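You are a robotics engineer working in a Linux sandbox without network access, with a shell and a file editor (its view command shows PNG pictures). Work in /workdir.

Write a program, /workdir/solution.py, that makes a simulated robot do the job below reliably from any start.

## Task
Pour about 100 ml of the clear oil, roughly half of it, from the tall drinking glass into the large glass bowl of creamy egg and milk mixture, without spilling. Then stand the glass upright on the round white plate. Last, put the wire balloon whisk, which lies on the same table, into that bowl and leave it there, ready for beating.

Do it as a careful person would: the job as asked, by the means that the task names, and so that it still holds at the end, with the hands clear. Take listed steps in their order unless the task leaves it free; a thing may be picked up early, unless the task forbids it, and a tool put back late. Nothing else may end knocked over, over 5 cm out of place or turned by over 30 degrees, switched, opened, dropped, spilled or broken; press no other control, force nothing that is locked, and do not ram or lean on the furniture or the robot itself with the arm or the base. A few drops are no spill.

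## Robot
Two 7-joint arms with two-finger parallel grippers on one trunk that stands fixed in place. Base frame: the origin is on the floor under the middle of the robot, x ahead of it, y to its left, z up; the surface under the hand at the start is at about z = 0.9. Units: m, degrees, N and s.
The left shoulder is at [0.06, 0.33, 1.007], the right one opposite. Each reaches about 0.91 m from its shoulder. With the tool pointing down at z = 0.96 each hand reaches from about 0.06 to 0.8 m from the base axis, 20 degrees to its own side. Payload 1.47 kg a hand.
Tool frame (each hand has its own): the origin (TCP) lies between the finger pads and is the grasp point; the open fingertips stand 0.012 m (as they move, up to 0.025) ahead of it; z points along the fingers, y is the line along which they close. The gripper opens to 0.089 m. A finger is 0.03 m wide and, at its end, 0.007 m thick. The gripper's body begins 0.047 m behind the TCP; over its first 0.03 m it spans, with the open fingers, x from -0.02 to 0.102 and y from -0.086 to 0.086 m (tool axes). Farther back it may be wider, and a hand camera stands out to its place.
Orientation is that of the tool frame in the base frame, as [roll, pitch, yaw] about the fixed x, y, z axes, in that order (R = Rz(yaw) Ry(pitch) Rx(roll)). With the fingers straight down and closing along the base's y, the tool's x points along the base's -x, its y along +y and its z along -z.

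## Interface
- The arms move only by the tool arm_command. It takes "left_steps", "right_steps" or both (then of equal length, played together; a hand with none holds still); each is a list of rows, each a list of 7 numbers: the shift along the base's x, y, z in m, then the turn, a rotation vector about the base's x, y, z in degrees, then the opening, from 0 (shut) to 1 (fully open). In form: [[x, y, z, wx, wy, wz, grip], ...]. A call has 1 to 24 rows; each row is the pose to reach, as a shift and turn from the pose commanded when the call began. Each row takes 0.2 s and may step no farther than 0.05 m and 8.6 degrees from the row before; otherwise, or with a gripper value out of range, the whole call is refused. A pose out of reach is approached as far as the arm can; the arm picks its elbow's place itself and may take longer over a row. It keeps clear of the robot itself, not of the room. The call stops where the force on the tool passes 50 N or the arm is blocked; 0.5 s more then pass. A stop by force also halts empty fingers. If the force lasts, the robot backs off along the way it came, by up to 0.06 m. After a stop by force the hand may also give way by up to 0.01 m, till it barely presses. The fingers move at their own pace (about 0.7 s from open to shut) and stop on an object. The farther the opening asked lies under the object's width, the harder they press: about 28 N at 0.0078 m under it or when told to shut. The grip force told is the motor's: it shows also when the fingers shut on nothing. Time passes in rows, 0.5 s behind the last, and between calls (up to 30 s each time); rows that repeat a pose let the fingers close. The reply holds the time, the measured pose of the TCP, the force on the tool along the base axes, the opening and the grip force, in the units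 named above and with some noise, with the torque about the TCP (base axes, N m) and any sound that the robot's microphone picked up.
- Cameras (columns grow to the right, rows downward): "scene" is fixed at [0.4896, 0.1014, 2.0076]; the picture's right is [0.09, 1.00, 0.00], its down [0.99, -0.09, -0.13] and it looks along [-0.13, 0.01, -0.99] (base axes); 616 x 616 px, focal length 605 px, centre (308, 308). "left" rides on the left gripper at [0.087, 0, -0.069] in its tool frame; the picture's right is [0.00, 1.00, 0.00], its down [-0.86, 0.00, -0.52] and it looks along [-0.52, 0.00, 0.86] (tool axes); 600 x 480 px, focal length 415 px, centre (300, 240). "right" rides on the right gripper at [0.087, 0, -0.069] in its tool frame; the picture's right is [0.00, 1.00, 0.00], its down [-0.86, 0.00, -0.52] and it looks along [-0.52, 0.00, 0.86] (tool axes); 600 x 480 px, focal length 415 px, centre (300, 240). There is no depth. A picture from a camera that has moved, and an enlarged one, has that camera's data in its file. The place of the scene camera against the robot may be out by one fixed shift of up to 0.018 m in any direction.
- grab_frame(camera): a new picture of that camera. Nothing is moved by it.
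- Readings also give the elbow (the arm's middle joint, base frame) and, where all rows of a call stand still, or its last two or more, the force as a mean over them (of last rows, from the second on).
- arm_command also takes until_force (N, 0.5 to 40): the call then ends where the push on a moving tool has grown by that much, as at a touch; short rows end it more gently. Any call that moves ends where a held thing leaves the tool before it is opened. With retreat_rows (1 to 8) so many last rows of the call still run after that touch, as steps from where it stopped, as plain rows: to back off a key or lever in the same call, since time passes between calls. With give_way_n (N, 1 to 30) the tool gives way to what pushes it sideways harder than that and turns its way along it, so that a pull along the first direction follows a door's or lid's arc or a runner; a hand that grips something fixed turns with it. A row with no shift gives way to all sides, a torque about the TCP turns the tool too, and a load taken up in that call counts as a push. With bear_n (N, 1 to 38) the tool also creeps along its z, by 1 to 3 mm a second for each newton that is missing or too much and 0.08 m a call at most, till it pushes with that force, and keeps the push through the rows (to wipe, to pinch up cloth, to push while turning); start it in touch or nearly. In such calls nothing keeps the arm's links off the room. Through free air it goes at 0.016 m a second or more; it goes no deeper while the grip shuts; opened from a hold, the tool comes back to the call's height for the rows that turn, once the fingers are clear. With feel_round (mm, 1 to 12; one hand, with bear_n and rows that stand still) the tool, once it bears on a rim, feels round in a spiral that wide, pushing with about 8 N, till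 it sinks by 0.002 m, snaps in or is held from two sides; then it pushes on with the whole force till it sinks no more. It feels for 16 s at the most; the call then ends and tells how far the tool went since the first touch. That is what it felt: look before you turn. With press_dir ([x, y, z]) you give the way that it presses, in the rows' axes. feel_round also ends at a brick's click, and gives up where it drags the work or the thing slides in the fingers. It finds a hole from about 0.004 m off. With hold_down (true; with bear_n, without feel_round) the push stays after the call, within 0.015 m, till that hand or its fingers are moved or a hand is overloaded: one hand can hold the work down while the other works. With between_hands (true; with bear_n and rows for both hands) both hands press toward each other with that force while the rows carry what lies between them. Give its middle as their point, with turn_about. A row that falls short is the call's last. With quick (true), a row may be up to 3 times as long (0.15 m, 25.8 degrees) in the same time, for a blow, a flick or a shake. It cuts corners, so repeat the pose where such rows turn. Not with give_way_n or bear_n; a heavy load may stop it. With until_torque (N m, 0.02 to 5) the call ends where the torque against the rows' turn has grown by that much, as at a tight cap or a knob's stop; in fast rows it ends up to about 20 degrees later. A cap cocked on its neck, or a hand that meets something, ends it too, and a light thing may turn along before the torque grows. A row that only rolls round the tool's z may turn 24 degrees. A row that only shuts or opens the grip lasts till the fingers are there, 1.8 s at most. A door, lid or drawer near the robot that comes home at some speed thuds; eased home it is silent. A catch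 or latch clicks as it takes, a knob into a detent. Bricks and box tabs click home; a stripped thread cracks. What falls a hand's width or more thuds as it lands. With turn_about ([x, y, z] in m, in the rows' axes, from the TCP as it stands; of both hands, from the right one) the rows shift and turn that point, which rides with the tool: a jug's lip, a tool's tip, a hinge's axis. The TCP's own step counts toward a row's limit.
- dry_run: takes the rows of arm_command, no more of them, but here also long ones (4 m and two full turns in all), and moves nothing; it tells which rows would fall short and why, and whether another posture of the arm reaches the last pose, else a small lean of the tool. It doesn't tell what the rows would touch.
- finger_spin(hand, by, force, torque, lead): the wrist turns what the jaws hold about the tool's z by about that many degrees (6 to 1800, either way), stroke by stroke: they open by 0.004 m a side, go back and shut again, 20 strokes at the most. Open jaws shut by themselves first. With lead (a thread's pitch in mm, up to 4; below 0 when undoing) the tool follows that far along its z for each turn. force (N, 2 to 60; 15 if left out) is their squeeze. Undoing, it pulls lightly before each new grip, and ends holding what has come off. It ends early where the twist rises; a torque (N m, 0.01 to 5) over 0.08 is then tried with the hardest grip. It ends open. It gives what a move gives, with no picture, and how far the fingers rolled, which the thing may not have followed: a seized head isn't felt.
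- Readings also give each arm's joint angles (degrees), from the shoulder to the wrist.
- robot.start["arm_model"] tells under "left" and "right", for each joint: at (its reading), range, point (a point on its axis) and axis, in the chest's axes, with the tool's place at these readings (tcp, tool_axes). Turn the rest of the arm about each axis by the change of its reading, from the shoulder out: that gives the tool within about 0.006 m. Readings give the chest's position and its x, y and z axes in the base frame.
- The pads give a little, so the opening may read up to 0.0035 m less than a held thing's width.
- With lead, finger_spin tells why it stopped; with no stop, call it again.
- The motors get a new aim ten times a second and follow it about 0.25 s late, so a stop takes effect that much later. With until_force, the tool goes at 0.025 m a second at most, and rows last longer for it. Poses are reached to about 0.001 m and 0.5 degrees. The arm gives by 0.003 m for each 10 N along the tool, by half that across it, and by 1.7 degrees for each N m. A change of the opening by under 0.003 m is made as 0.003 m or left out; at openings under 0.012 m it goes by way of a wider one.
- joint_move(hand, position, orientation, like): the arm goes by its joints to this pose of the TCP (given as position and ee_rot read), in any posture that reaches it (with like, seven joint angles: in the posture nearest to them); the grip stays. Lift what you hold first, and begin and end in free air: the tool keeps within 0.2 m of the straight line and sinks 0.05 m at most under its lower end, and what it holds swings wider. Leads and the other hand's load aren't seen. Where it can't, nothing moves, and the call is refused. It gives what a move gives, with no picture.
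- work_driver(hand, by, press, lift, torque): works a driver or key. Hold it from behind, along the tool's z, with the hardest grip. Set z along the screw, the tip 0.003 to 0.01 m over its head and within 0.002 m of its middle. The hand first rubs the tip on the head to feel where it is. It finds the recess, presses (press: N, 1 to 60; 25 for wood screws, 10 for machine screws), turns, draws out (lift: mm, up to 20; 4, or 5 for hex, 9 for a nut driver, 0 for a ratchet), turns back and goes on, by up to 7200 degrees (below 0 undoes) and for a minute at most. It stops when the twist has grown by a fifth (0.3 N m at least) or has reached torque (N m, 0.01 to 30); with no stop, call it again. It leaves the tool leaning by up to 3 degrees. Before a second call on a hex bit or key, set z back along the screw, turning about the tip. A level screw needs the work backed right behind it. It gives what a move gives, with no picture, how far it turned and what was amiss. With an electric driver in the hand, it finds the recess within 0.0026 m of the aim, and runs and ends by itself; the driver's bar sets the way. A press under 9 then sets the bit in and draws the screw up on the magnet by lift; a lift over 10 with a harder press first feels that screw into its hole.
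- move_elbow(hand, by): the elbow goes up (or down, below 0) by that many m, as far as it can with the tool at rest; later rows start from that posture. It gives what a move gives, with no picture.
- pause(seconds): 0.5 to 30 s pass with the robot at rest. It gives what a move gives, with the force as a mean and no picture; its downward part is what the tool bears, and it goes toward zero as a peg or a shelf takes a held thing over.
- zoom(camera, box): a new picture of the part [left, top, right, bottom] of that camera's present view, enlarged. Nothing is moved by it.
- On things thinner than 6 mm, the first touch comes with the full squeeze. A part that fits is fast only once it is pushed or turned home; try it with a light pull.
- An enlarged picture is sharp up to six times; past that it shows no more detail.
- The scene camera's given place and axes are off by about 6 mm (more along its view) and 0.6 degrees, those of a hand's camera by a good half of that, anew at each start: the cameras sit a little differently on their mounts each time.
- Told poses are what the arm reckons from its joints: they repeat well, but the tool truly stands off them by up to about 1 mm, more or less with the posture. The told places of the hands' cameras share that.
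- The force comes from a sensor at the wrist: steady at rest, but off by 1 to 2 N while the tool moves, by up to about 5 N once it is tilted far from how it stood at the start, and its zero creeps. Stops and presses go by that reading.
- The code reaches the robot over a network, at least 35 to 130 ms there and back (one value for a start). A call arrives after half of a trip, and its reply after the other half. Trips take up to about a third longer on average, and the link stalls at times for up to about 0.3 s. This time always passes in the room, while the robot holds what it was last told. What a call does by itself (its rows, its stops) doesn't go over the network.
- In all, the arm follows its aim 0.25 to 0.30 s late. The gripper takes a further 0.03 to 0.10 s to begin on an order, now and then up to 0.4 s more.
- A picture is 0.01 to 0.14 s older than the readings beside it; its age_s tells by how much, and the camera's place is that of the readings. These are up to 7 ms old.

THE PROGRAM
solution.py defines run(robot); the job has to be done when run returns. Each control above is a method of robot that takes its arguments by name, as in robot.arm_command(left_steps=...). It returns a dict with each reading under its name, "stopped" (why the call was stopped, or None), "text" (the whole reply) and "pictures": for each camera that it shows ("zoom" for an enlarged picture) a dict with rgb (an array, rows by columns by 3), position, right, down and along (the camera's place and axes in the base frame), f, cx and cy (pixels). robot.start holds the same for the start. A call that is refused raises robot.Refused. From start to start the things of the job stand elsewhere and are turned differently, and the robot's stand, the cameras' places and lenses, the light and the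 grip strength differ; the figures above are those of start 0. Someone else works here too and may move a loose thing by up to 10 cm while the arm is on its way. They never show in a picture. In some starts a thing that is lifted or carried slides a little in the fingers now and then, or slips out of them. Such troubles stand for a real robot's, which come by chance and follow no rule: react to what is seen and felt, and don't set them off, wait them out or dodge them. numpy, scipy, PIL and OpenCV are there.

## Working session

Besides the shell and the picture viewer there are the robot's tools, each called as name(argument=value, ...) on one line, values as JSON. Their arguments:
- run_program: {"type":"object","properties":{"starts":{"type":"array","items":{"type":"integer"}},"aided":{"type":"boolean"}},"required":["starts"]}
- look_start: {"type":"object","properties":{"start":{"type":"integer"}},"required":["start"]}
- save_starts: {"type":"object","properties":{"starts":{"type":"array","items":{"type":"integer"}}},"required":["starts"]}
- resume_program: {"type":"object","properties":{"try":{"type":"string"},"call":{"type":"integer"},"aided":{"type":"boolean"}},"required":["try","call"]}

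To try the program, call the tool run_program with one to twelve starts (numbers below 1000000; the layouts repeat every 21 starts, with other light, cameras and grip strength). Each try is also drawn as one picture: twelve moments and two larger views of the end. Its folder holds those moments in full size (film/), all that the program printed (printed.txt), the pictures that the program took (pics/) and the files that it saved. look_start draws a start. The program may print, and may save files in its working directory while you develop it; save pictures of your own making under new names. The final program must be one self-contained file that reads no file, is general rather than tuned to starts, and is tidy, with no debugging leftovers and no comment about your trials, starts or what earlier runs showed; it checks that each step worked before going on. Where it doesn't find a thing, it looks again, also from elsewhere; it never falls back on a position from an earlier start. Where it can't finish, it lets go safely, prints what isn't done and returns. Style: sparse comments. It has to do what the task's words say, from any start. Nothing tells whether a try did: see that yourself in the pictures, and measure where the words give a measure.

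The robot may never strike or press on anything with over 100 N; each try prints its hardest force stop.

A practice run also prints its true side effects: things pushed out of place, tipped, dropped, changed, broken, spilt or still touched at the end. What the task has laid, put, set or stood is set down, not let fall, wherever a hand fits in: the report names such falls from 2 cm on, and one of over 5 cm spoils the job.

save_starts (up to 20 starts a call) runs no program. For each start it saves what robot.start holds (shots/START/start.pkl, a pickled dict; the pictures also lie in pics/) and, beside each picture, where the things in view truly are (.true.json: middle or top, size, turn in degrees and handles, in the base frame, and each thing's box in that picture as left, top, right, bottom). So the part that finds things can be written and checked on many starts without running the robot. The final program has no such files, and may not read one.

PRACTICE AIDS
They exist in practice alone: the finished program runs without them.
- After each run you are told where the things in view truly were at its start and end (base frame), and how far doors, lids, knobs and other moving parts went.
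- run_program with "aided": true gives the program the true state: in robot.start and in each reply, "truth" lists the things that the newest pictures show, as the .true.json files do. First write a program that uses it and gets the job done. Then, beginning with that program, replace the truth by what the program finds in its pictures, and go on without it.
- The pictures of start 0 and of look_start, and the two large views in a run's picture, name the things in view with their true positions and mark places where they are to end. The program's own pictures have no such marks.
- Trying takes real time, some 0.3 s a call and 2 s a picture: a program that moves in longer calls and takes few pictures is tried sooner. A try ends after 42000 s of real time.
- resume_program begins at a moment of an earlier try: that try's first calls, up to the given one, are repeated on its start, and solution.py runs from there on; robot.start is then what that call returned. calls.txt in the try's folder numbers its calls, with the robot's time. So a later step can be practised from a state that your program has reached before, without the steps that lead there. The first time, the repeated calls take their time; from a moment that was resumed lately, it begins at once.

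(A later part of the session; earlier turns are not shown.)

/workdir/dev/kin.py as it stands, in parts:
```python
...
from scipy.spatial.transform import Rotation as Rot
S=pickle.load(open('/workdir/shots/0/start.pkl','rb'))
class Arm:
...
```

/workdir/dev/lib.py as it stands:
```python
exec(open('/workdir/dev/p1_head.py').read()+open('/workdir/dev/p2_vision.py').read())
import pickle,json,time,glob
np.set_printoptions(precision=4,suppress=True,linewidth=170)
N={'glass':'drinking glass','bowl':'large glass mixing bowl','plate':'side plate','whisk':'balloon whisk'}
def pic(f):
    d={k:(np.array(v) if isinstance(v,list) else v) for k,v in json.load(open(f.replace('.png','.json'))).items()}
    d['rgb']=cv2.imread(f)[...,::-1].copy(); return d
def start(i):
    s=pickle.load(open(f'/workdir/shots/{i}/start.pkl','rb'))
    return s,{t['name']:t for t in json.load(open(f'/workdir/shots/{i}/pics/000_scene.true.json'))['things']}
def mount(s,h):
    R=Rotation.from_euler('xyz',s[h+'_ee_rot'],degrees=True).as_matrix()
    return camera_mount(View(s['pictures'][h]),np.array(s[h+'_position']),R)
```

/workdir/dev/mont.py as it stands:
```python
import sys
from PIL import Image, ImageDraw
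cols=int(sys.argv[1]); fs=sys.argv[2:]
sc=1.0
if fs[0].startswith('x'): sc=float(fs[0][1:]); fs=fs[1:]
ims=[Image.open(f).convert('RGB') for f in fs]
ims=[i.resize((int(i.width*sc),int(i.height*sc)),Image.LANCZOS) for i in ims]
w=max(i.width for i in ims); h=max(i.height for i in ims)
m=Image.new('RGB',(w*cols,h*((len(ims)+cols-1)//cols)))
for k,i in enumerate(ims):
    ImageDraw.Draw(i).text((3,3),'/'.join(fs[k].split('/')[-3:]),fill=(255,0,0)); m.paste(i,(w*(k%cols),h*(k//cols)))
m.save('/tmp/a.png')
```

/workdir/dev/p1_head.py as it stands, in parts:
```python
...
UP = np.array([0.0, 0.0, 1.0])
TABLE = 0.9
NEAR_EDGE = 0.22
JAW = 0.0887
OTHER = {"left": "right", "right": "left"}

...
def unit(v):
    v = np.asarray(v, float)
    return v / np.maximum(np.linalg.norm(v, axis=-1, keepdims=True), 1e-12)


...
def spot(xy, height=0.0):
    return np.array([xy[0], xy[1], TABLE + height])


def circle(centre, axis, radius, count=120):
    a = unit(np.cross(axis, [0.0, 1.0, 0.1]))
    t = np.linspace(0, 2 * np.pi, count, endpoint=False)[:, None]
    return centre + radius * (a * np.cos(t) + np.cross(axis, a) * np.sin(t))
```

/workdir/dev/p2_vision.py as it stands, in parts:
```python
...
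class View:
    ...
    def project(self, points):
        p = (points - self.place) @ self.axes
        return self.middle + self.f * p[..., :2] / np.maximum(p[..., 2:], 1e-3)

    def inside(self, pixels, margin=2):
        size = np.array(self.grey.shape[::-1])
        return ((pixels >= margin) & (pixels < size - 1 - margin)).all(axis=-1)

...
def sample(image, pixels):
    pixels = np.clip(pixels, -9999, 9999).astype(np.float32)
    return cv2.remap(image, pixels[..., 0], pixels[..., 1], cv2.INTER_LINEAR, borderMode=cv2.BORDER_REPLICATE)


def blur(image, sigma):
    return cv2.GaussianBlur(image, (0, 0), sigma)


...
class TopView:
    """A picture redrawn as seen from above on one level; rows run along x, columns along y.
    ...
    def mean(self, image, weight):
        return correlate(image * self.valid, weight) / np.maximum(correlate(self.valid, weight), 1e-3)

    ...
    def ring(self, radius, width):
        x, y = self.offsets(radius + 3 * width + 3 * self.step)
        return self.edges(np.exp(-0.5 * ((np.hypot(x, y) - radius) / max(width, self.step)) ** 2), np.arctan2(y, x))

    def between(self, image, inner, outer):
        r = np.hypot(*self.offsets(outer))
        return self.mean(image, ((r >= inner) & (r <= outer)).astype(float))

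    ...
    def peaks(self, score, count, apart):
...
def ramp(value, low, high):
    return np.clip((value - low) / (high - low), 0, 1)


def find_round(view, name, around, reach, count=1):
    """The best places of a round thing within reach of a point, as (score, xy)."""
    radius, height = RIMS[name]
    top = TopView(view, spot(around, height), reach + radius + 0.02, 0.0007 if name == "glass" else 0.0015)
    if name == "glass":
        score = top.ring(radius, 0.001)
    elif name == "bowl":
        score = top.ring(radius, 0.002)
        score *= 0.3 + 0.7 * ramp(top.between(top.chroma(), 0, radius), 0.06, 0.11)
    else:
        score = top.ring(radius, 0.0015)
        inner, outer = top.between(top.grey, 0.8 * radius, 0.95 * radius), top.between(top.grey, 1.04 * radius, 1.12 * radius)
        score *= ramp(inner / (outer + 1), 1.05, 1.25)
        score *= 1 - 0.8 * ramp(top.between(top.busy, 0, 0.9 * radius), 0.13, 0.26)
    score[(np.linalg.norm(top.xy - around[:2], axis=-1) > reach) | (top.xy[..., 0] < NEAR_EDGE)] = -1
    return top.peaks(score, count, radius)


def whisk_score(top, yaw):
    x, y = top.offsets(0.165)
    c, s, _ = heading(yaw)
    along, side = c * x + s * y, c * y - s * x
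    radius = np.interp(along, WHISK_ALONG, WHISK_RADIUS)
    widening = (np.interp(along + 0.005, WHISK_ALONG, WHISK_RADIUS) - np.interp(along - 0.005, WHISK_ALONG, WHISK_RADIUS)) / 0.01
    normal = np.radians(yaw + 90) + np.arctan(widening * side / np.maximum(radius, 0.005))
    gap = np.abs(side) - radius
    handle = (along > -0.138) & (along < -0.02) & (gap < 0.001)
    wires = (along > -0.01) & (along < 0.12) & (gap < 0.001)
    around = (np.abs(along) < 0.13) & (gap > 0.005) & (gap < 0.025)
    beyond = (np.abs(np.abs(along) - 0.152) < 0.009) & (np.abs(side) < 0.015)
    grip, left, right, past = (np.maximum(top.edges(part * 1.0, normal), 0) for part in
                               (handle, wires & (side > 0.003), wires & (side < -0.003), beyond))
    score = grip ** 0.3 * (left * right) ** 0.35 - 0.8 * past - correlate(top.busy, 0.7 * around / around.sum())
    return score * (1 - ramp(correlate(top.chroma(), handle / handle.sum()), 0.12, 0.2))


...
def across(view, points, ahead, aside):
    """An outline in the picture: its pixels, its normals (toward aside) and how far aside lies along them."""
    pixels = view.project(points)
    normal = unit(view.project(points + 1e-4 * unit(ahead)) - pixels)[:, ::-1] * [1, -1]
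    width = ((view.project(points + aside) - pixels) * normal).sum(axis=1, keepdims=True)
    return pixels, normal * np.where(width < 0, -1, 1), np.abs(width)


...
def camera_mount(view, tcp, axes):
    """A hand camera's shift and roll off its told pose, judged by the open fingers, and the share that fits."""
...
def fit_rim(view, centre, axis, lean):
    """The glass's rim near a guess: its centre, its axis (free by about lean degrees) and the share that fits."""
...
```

```bash
cd /workdir; P=runs/005_start0/pics; python3 dev/mont.py 3 $P/003_right.png $P/006_right.png $P/008_right.png $P/023_right.png $P/042_right.png $P/064_right.png $P/078_right.png $P/112_right.png $P/127_right.png; ls $P
```

```text
000_left.json
000_left.png
000_right.json
000_right.png
000_scene.json
000_scene.png
003_right.json
003_right.png
006_right.json
006_right.png
008_right.json
008_right.png
010_right.json
010_right.png
015_right.json
015_right.png
016_scene.json
016_scene.png
017_zoom.json
017_zoom.png
023_right.json
023_right.png
042_right.json
042_right.png
043_zoom.json
043_zoom.png
064_right.json
064_right.png
065_zoom.json
065_zoom.png
078_right.json
078_right.png
079_zoom.json
079_zoom.png
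092_right.json
092_right.png
093_zoom.json
093_zoom.png
112_right.json
112_right.png
113_zoom.json
113_zoom.png
127_right.json
127_right.png
131_right.json
131_right.png
138_right.json
138_right.png
```

View /tmp/a.png

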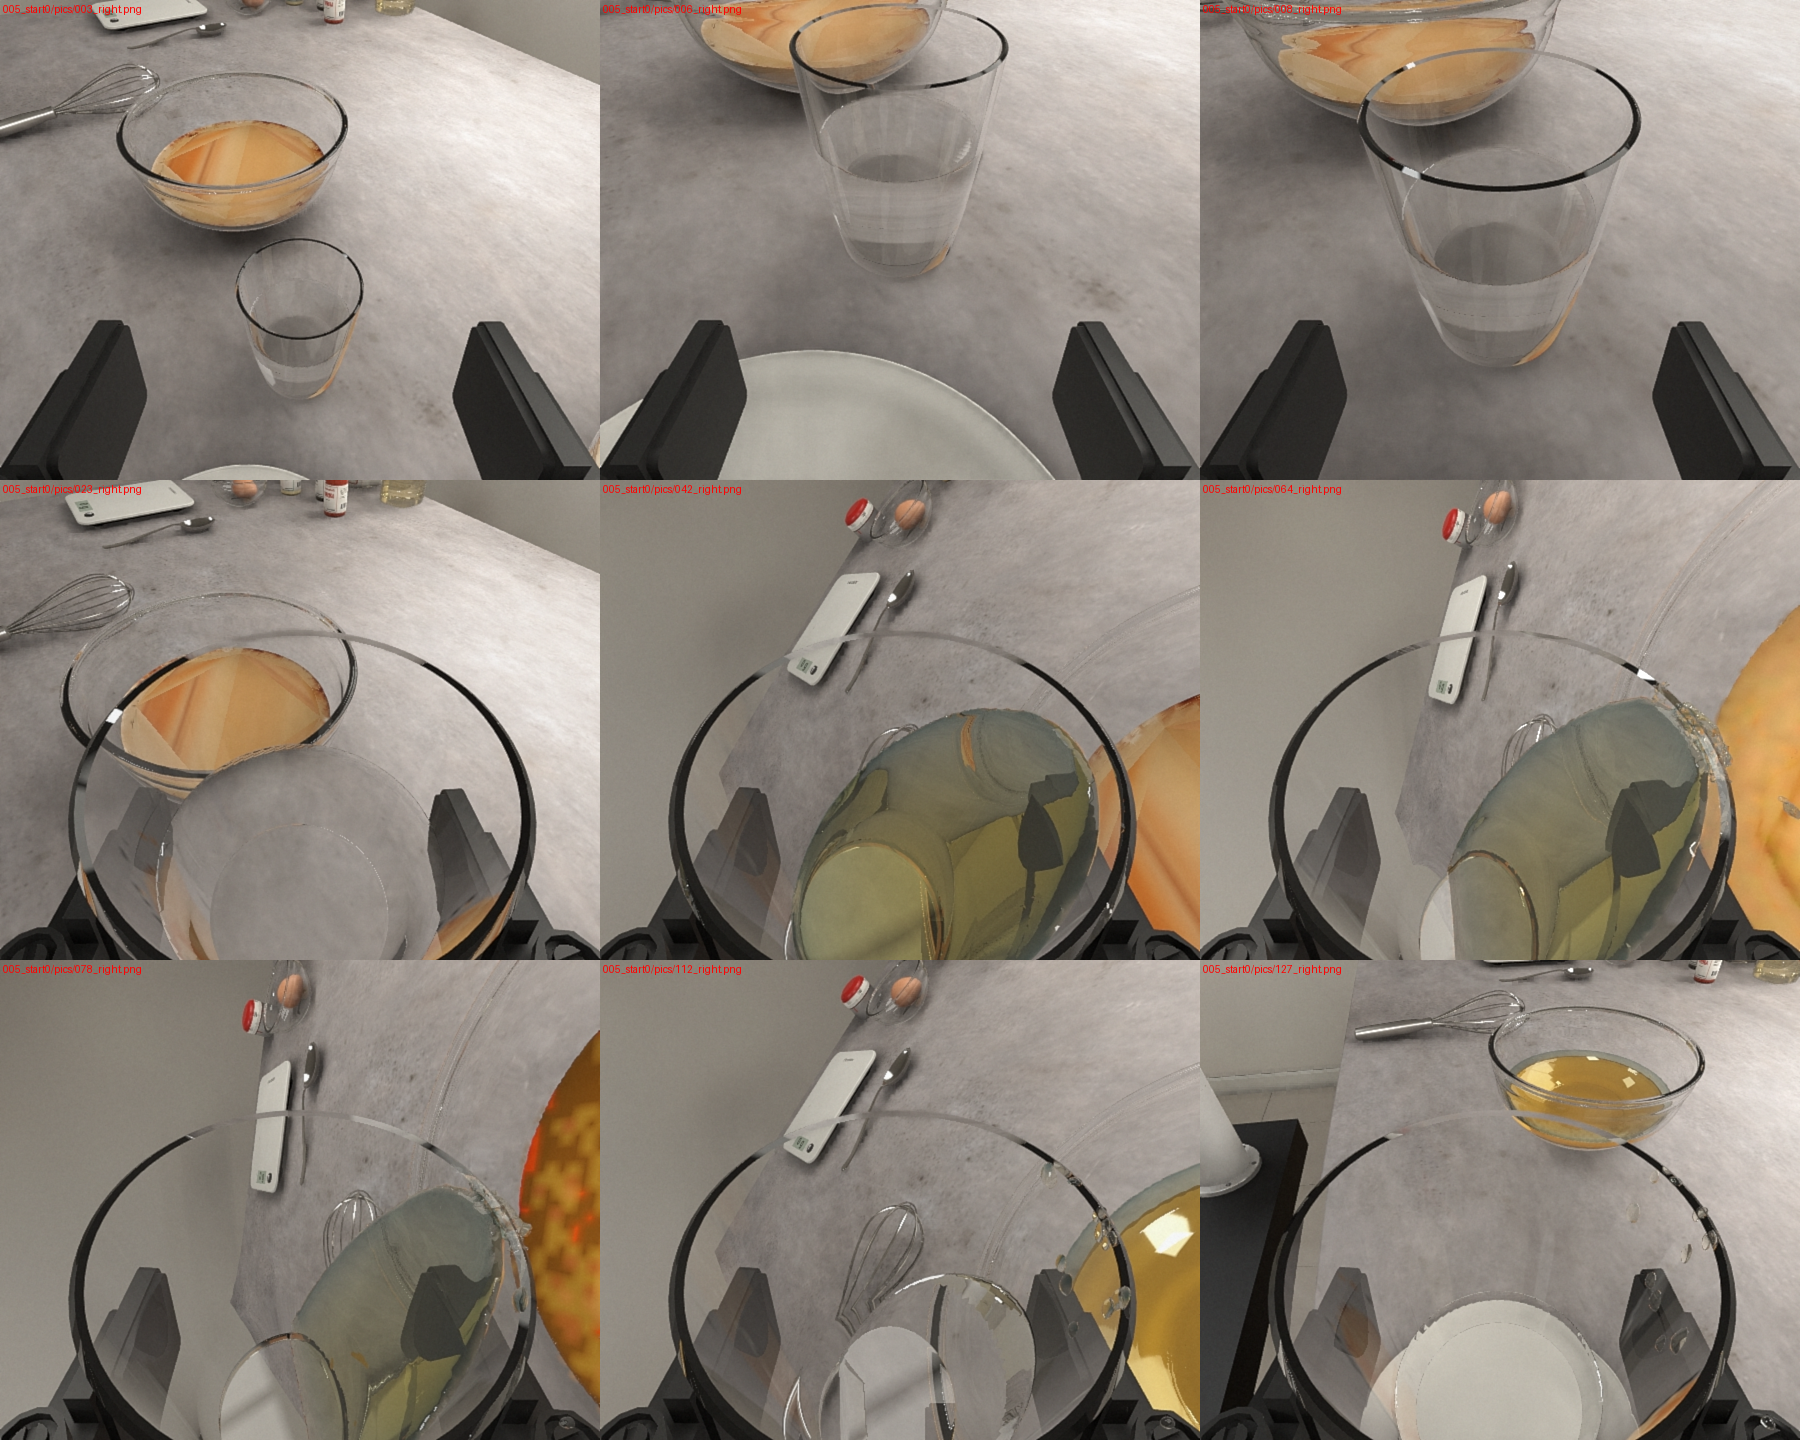

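```bash
cd /workdir; cat > /tmp/lv.py <<'E'
exec(open('dev/lib.py').read())
import matplotlib; matplotlib.use('Agg')
import matplotlib.pyplot as plt
P='runs/005_start0/pics/'
def toolpose(p):
    c=np.column_stack([p['right'],p['down'],p['along']])
    k=np.column_stack([[0,1,0],unit([-0.86,0,-0.52]),unit([-0.52,0,0.86])])
    s=pickle.load(open('shots/0/start.pkl','rb')); q=s['pictures']['right']
    R0=Rotation.from_euler('xyz',s['right_ee_rot'],degrees=True).as_matrix()
    k=R0.T@np.column_stack([q['right'],q['down'],q['along']]); o=R0.T@(q['position']-np.array(s['right_position']))
    R=c@k.T
    return p['position']-R@o,R
p=pic(P+'003_right.png'); m,sh=camera_mount(View(p),*toolpose(p)); print(m,sh)
fig,ax=plt.subplots(2,4,figsize=(20,12))
for k,n in enumerate(['006','008','023','127']):
    p=pic(P+n+'_right.png'); v=View(p,m); tcp,R=toolpose(p)
    c=np.array([.55,-.07,1.008]) if k<2 else tcp+0.004*unit(R[:,2]*[1,1,0])+UP*0.043
    c,a,s=fit_rim(v,c,UP,2.0); print(n,c,a,s,tcp)
    img=blur(v.grey,0.7)
    ds=np.arange(0.01,0.125,0.0005); rs=np.arange(0.022,0.042,0.00025)
    M=np.zeros((len(ds),len(rs)))
    sp=circle(0,a,1,180)
    for i,d in enumerate(ds):
        for j,r in enumerate(rs):
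            px,nn,_=across(v,c-a*d+r*sp,np.cross(a,sp),sp*1e-3)
            f=lambda o:sample(img,(px+nn*o)[None])[0]
            e=np.abs(f(1)-f(-1))+np.abs(2*f(0)-f(1.5)-f(-1.5))
            ins=v.inside(px)
            M[i,j]=np.minimum(e,12)[ins].mean() if ins.sum()>30 else 0
    ax[0,k].imshow(M,extent=[rs[0],rs[-1],ds[-1],ds[0]],aspect='auto'); ax[1,k].imshow(p['rgb'])
    MM=M.copy()
    for _ in range(3):
        i,j=np.unravel_index(MM.argmax(),M.shape); print('  ',ds[i],rs[j],M[i,j]); MM[max(0,i-15):i+15]=0
        ax[1,k].plot(*v.project(c-a*ds[i]+rs[j]*sp[::6]).T,'.',ms=3)
    ax[1,k].set_xlim(0,600); ax[1,k].set_ylim(480,0)
plt.tight_layout(); plt.savefig('/tmp/a.png',dpi=90)
E
timeout 500 python3 -u /tmp/lv.py
```

```text
Traceback (most recent call last):
  File "/tmp/lv.py", line 2, in <module>
    import matplotlib; matplotlib.use('Agg')
    ^^^^^^^^^^^^^^^^^
ModuleNotFoundError: No module named 'matplotlib'
```

View /tmp/a.png

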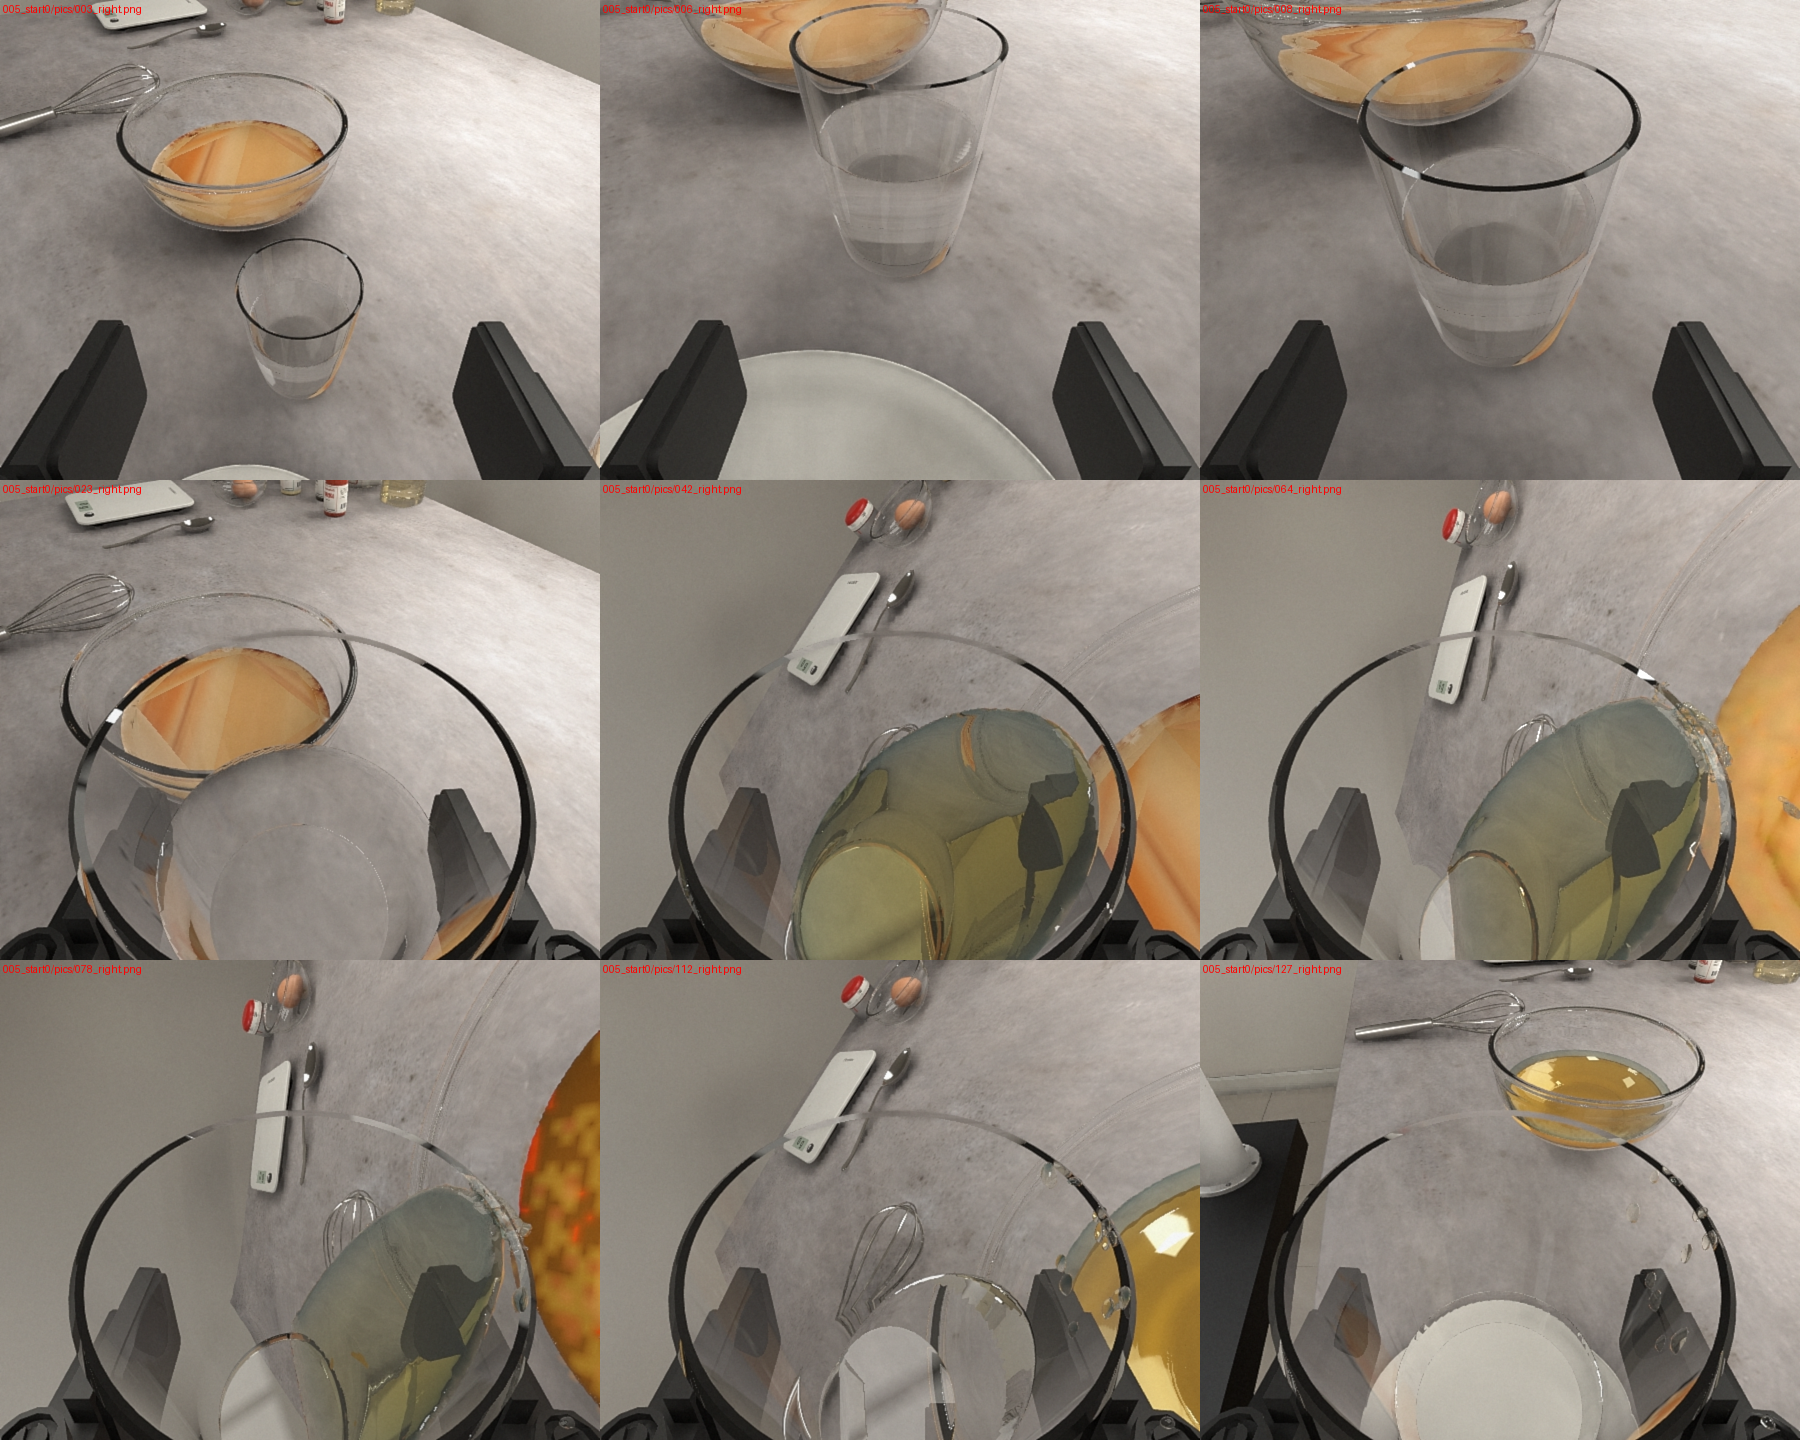

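```bash
cd /workdir; cat >> dev/lib.py <<'E'
def toolpose(p):
    c=np.column_stack([p['right'],p['down'],p['along']])
    s=pickle.load(open('/workdir/shots/0/start.pkl','rb')); q=s['pictures']['right']
    R0=Rotation.from_euler('xyz',s['right_ee_rot'],degrees=True).as_matrix()
    k=R0.T@np.column_stack([q['right'],q['down'],q['along']]); o=R0.T@(q['position']-np.array(s['right_position']))
    R=c@k.T
    return p['position']-R@o,R
def dots(im,px,col=(255,0,0),r=1):
    for u in px: cv2.circle(im,(int(round(u[0])),int(round(u[1]))),r,col,-1)
def save(im,f='/tmp/a.png'): cv2.imwrite(f,np.ascontiguousarray(np.clip(im,0,255).astype(np.uint8)[...,::-1]))
E
cat > /tmp/lv.py <<'E'
exec(open('dev/lib.py').read())
P='runs/005_start0/pics/'
p=pic(P+'003_right.png'); m,sh=camera_mount(View(p),*toolpose(p)); print(m,sh)
cols=[]
for k,n in enumerate(['006','008','023','127']):
    p=pic(P+n+'_right.png'); v=View(p,m); tcp,R=toolpose(p)
    c=np.array([.55,-.07,1.008]) if k<2 else tcp+0.004*unit(R[:,2]*[1,1,0])+UP*0.043
    c,a,s=fit_rim(v,c,UP,2.0); print(n,c,a,s,tcp)
    img=blur(v.grey,0.7)
    ds=np.arange(0.01,0.125,0.0005); rs=np.arange(0.022,0.042,0.00025)
    M=np.zeros((len(ds),len(rs)))
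    sp=circle(0,a,1,180)
    for i,d in enumerate(ds):
        for j,r in enumerate(rs):
            px,nn,_=across(v,c-a*d+r*sp,np.cross(a,sp),sp*1e-3)
            f=lambda o:sample(img,(px+nn*o)[None])[0]
            e=np.abs(f(1)-f(-1))+np.abs(2*f(0)-f(1.5)-f(-1.5))
            ins=v.inside(px)
            M[i,j]=np.minimum(e,12)[ins].mean() if ins.sum()>30 else 0
    MM=M.copy(); im=p['rgb'].copy()
    for q in range(3):
        i,j=np.unravel_index(MM.argmax(),M.shape); print('  ',ds[i],rs[j],M[i,j]); MM[max(0,i-15):i+15]=0
        dots(im,v.project(c-a*ds[i]+rs[j]*sp[::6]),[(255,0,0),(0,255,0),(0,0,255)][q])
    cols.append(np.vstack([cv2.resize(np.dstack([M/10*255]*3),(600,460)),im]))
save(np.hstack(cols))
E
timeout 500 python3 -u /tmp/lv.py
```

```text
[ 0.0006 -0.0011 -0.0015 -0.2861] 1.0
006 [ 0.5511 -0.0699  1.007 ] [ 0.0039 -0.0024  1.    ] 0.9083333333333333 [ 0.4913 -0.1746  0.9652]
   0.04050000000000003 0.03625000000000001 10.573037147521973
   0.09400000000000007 0.03325000000000001 8.003203392028809
   0.07700000000000005 0.03575000000000001 7.751278877258301
008 [ 0.5509 -0.0702  1.0071] [ 0.0038 -0.004   1.    ] 0.9583333333333334 [ 0.5158 -0.1315  0.9653]
   0.04100000000000003 0.03625000000000001 10.305489540100098
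   0.05300000000000004 0.028500000000000004 7.226089954376221
   0.10550000000000008 0.03175000000000001 6.99786901473999
023 [ 0.5521 -0.0703  1.147 ] [0.0128 0.0065 0.9999] 0.900990099009901 [ 0.549  -0.0747  1.1051]
   0.03850000000000003 0.03575000000000001 10.644953727722168
   0.07450000000000005 0.028250000000000004 8.99991512298584
   0.046000000000000034 0.040000000000000015 7.385942459106445
127 [ 0.4317 -0.2095  1.1474] [0.0067 0.0071 1.    ] 0.89 [ 0.4304 -0.2148  1.1055]
   0.07200000000000005 0.03200000000000001 11.072966575622559
   0.07950000000000006 0.03375000000000001 10.95933723449707
   0.08750000000000006 0.03675000000000001 9.941824913024902
```

View /tmp/a.png

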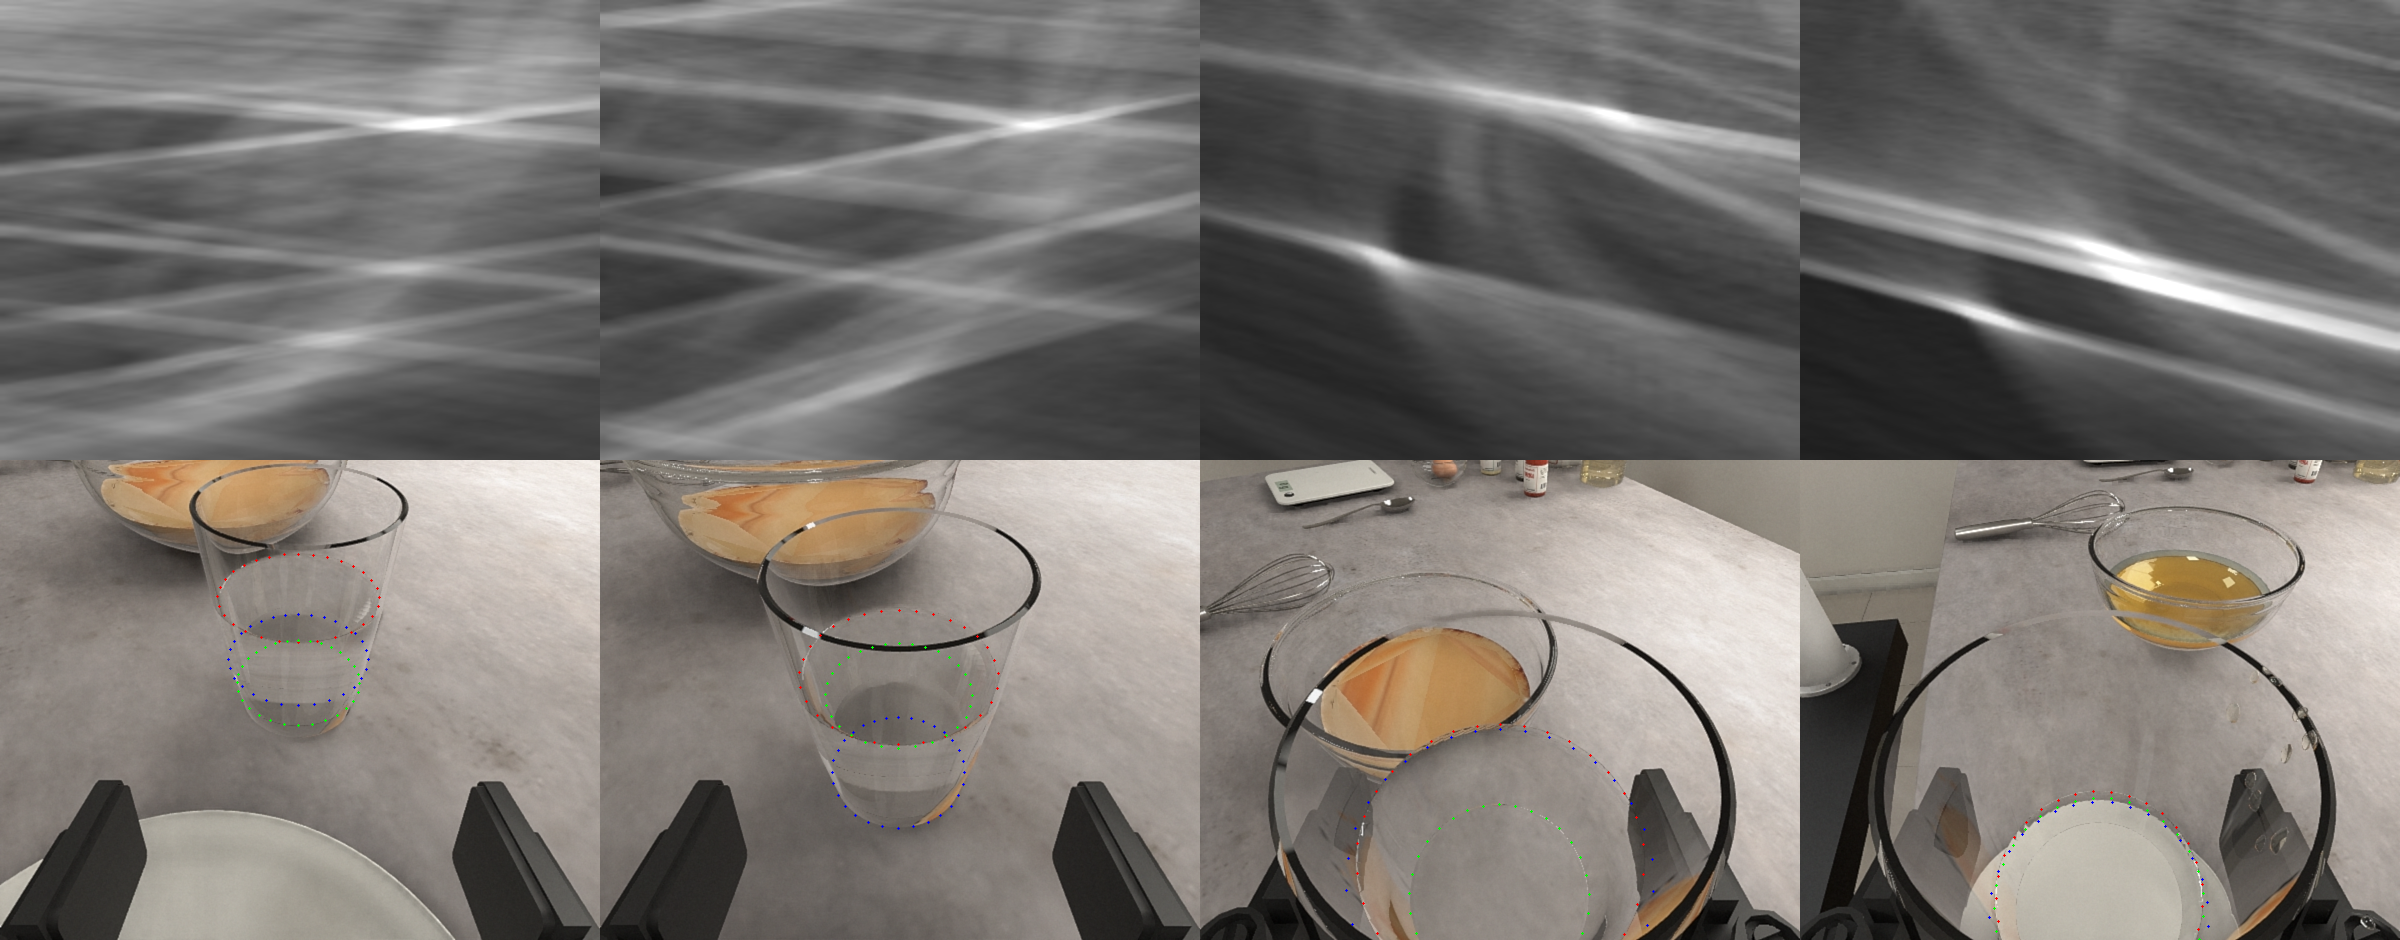

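```bash
cd /workdir; cat > /tmp/t2.py <<'E'
exec(open('dev/lib.py').read())
import sys
for i in range(int(sys.argv[1]),40,2):
    s,T=start(i); v=View(s['pictures']['scene']); o=np.array([.6,0])
    c=lambda n:np.array(T[N[n]]['centre'][:2])
    g=find_round(v,'glass',o,0.7,2); b=find_round(v,'bowl',o,0.7,2); p=find_round(v,'plate',o,0.7,2)
    d=g[0][1]-c('glass'); t=time.time()
    ves=find_vessels(v); t=time.time()-t
    ves=[(((xy-d-c('glass'))*100).round(),round(r,3)) for xy,r in ves]
    print(i,'g %.2f %.2f'%(g[0][0],g[1][0]),(d*1000).round(),'b %.2f %.2f'%(b[0][0],b[1][0]),((b[0][1]-d-c('bowl'))*1000).round(),'p %.2f %.2f'%(p[0][0],p[1][0]),((p[0][1]-d-c('plate'))*1000).round(),round(t,1),' '.join('%d,%d:%.3f'%(*a,r) for a,r in ves))
E
python3 - <<'E'
p='/workdir/dev/p2_vision.py'; s=open(p).read()
s=s.replace("""        score *= 1 - 0.8 * ramp(top.between(top.busy, 0, 0.9 * radius), 0.13, 0.26)
""","""        score *= 1 - 0.8 * ramp(top.between(np.hypot(top.even, top.odd), 0, 0.9 * radius), 0.15, 0.3)
""")
s=s.replace("""def whisk_score(top, yaw):""",'''def find_vessels(view):
    """Every round rim over the table, as (xy, radius), the widest first."""
    top = TopView(view, spot(MIDDLE, 0.08), 0.65, 0.002)
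    found = []
    for radius in np.arange(0.14, 0.028, -0.002):
        for score, xy in top.peaks(top.ring(radius, 0.001), 3, radius):
            if score > 0.4 and xy[0] > NEAR_EDGE and all(np.linalg.norm(xy - at) > r for at, r in found):
                found.append((xy, radius))
    return found


def whisk_score(top, yaw):''')
open(p,'w').write(s)
p='/workdir/dev/p1_head.py'; s=open(p).read()
s=s.replace("NEAR_EDGE = 0.22\n","NEAR_EDGE = 0.22\nMIDDLE = np.array([0.6, 0.0])\n")
open(p,'w').write(s)
E
(timeout 550 python3 -u /tmp/t2.py 0 > /tmp/o0 2>&1 & timeout 550 python3 -u /tmp/t2.py 1 > /tmp/o1 2>&1; wait); cat /tmp/o0 /tmp/o1 | sort -n
```

```text
0 g 0.79 0.32 [3. 7.] b 0.89 0.10 [-3. -2.] p 0.88 0.30 [ 3. -1.] 4.4 4,23:0.120 13,-23:0.108 -12,-11:0.108 0,0:0.044 -27,-7:0.032
1 g 0.77 0.34 [ -9. -11.] b 0.90 0.11 [3. 4.] p 0.74 0.14 [-4.  1.] 4.4 5,22:0.124 -11,-11:0.112 0,0:0.044
2 g 0.78 0.42 [  4. -25.] b 0.89 0.11 [ 0. -2.] p 0.90 0.41 [-2. -2.] 4.6 4,23:0.122 -11,-11:0.110 15,-24:0.110 -30,10:0.046 0,0:0.044 -28,25:0.042 -31,-13:0.032
3 g 0.76 0.28 [ 6. -6.] b 0.86 0.11 [ 1. -3.] p 0.93 0.36 [1. 1.] 4.3 5,21:0.120 12,-26:0.116 -13,-14:0.106 0,0:0.044
4 g 0.70 0.33 [10. -1.] b 0.89 0.10 [-1. -2.] p 0.94 0.33 [-2. -1.] 4.0 5,22:0.122 -12,-9:0.110 15,-25:0.102 0,-1:0.044 -40,45:0.032 -48,-18:0.030
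5 g 0.80 0.39 [-3. -5.] b 0.90 0.11 [-0. -2.] p 0.91 0.16 [2. 1.] 4.4 5,21:0.122 -10,-12:0.110 0,0:0.044 -26,-7:0.038 -35,-1:0.028
6 g 0.76 0.44 [5. 4.] b 0.88 0.12 [ 2. -3.] p 0.84 0.24 [-2. -3.] 4.2 5,22:0.120 12,-26:0.114 -10,-12:0.108 28,-33:0.048 0,-1:0.044 -25,-5:0.028
7 g 0.76 0.43 [ -6. -12.] b 0.91 0.15 [ 1. -2.] p 0.94 0.18 [-1.  1.] 4.2 4,23:0.124 -12,-11:0.116 -31,10:0.080 0,0:0.044 -47,41:0.032
8 g 0.71 0.44 [-12.   1.] b 0.88 0.28 [0. 0.] p 0.63 0.30 [-2.  0.] 4.3 4,22:0.122 12,-25:0.112 -13,-11:0.104 44,-22:0.100 27,-32:0.052 0,-1:0.044 -29,-11:0.040
9 g 0.67 0.45 [22. -1.] b 0.87 0.24 [-1. -1.] p 0.58 0.39 [-1.  1.] 4.3 4,21:0.120 13,-25:0.110 -13,-10:0.104 27,-32:0.050 0,-1:0.044 -30,-8:0.044 -29,-22:0.030
10 g 0.79 0.37 [18.  8.] b 0.91 0.12 [-1. -2.] p 0.94 0.11 [ 1. -1.] 4.9 3,22:0.122 -12,-11:0.112 14,-26:0.104 0,-1:0.044
11 g 0.75 0.45 [21. -5.] b 0.86 0.13 [-1. -2.] p 0.92 0.17 [2. 4.] 4.4 6,22:0.124 -12,-12:0.116 15,-24:0.102 -33,-6:0.082 -50,-25:0.052 -50,28:0.052 -1,0:0.048
12 g 0.79 0.40 [-6. -1.] b 0.90 0.10 [-2. -1.] p 0.91 0.31 [-1. -1.] 5.0 5,23:0.122 -11,-11:0.110 15,-25:0.102 0,0:0.044
13 g 0.71 0.39 [11. 21.] b 0.87 0.17 [-2. -5.] p 0.49 0.26 [ 3. -3.] 4.3 4,21:0.120 15,-25:0.102 -12,-11:0.100 0,-1:0.046
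14 g 0.76 0.38 [29. -5.] b 0.86 0.10 [-2.  5.] p 0.78 0.16 [-2. -3.] 4.3 5,22:0.124 -10,-14:0.108 0,1:0.044
15 g 0.75 0.34 [16.  1.] b 0.89 0.11 [ 1. -2.] p 0.93 0.33 [-1.  1.] 4.4 4,22:0.120 -11,-10:0.108 -1,-1:0.046 -30,31:0.032
16 g 0.80 0.29 [-7.  2.] b 0.85 0.11 [-3.  6.] p 0.86 0.16 [0. 1.] 4.8 4,22:0.124 -10,-14:0.108 0,1:0.044 -21,6:0.030
17 g 0.77 0.31 [ 4. -6.] b 0.86 0.09 [-0. -3.] p 0.88 0.19 [2. 0.] 4.4 5,22:0.122 -10,-14:0.106 0,0:0.044
18 g 0.69 0.36 [5. 8.] b 0.86 0.09 [1. 2.] p 0.85 0.22 [-2. -1.] 4.4 4,22:0.122 -11,-12:0.108 14,-25:0.100 0,0:0.044 -28,19:0.034
19 g 0.73 0.38 [-19.   9.] b 0.85 0.09 [ 2. -6.] p 0.88 0.36 [-2.  2.] 4.5 5,21:0.122 -10,-11:0.106 14,-23:0.106 -1,0:0.044 -25,15:0.030
20 g 0.70 0.39 [-0.  9.] b 0.86 0.11 [ 2. -3.] p 0.94 0.29 [-4.  3.] 4.5 5,21:0.122 -10,-11:0.110 14,-25:0.104 -1,0:0.044
21 g 0.82 0.32 [-0. -6.] b 0.88 0.09 [-1. -3.] p 0.88 0.19 [1. 0.] 4.5 4,23:0.120 -12,-11:0.106 0,0:0.044 -30,-9:0.032
22 g 0.78 0.37 [ 1. -6.] b 0.90 0.11 [-2.  4.] p 0.87 0.22 [-1. -1.] 4.8 4,22:0.124 -11,-11:0.112 -32,12:0.082 0,0:0.044 -42,7:0.030
23 g 0.77 0.37 [-11.  18.] b 0.87 0.11 [-2.  3.] p 0.84 0.19 [-3. -0.] 4.7 4,22:0.126 -10,-13:0.108 -1,0:0.044 -20,8:0.032
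24 g 0.79 0.35 [-2.  8.] b 0.90 0.10 [-3. -1.] p 0.91 0.25 [ 1. -2.] 4.6 4,21:0.122 -12,-10:0.110 15,-25:0.102 -1,-1:0.048 -32,-17:0.032
25 g 0.78 0.38 [ 9. -6.] b 0.90 0.10 [-0. -1.] p 0.86 0.31 [-1. -4.] 4.5 3,21:0.124 -11,-10:0.110 -35,18:0.080 -1,-1:0.048 -27,36:0.034 -33,36:0.034 -42,-15:0.030 -28,42:0.028 -38,9:0.028
26 g 0.80 0.33 [22. 14.] b 0.90 0.10 [ 0. -2.] p 0.90 0.16 [ 1. -0.] 4.6 4,22:0.120 -11,-11:0.110 13,-25:0.106 -28,27:0.048 0,-1:0.044 -28,-13:0.034
27 g 0.68 0.41 [-1.  2.] b 0.86 0.12 [-1. -4.] p 0.93 0.31 [-1. -1.] 5.4 5,21:0.120 14,-27:0.112 -10,-12:0.106 28,-33:0.048 -1,0:0.044
28 g 0.73 0.57 [-14.  11.] b 0.90 0.16 [ 0. -4.] p 0.96 0.59 [-3.  1.] 4.3 4,20:0.124 11,-26:0.120 -10,-11:0.110 28,-33:0.050 -1,0:0.044
29 g 0.77 0.28 [11.  1.] b 0.82 0.10 [-0.  3.] p 0.87 0.12 [-1.  0.] 4.6 5,22:0.122 -11,-14:0.108 14,-25:0.102 0,1:0.044
30 g 0.68 0.38 [-21.   5.] b 0.85 0.10 [-2. -2.] p 0.74 0.47 [0. 2.] 4.4 4,21:0.120 12,-24:0.110 -13,-10:0.104 0,-1:0.046
31 g 0.80 0.30 [ 1. -8.] b 0.90 0.10 [1. 1.] p 0.26 0.17 [-3. -1.] 4.4 4,22:0.124 -13,-11:0.108 -1,-1:0.048 -22,29:0.028
32 g 0.74 0.36 [ 13. -18.] b 0.91 0.12 [ 2. -1.] p 0.91 0.24 [-2. -3.] 4.5 6,23:0.124 -12,-9:0.110 -38,25:0.076 -35,47:0.072 -1,-1:0.048
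33 g 0.80 0.38 [14.  0.] b 0.88 0.10 [-2. -5.] p 0.92 0.21 [3. 1.] 5.8 4,22:0.120 -10,-13:0.106 0,0:0.044 -20,13:0.030
34 g 0.67 0.40 [-23.  15.] b 0.85 0.15 [-2. -4.] p 0.76 0.24 [1. 0.] 5.5 4,22:0.120 12,-24:0.110 -12,-9:0.106 0,-1:0.042 27,-30:0.042
35 g 0.80 0.30 [6. 3.] b 0.88 0.10 [-2.  1.] p 0.85 0.21 [-1. -2.] 5.2 5,22:0.124 -10,-14:0.108 0,0:0.044 -28,11:0.034
36 g 0.71 0.37 [ 15. -16.] b 0.88 0.18 [-1. -5.] p 0.92 0.14 [-0. -3.] 4.7 5,22:0.120 -11,-11:0.108 15,-26:0.106 0,-1:0.044 -31,23:0.028
37 g 0.77 0.29 [-16.  -4.] b 0.91 0.11 [1. 4.] p 0.83 0.18 [-3.  1.] 5.5 4,22:0.124 -11,-11:0.112 0,0:0.044
38 g 0.78 0.43 [ 19. -12.] b 0.88 0.11 [ 2. -2.] p 0.86 0.15 [-4. -2.] 4.9 4,22:0.124 -12,-12:0.112 0,0:0.044 -40,30:0.040 -36,-4:0.030
39 g 0.80 0.40 [-10.  -3.] b 0.90 0.11 [ 2. -1.] p 0.92 0.40 [-3. -1.] 4.7 5,23:0.122 -11,-10:0.110 14,-25:0.098 -1,-1:0.046
```

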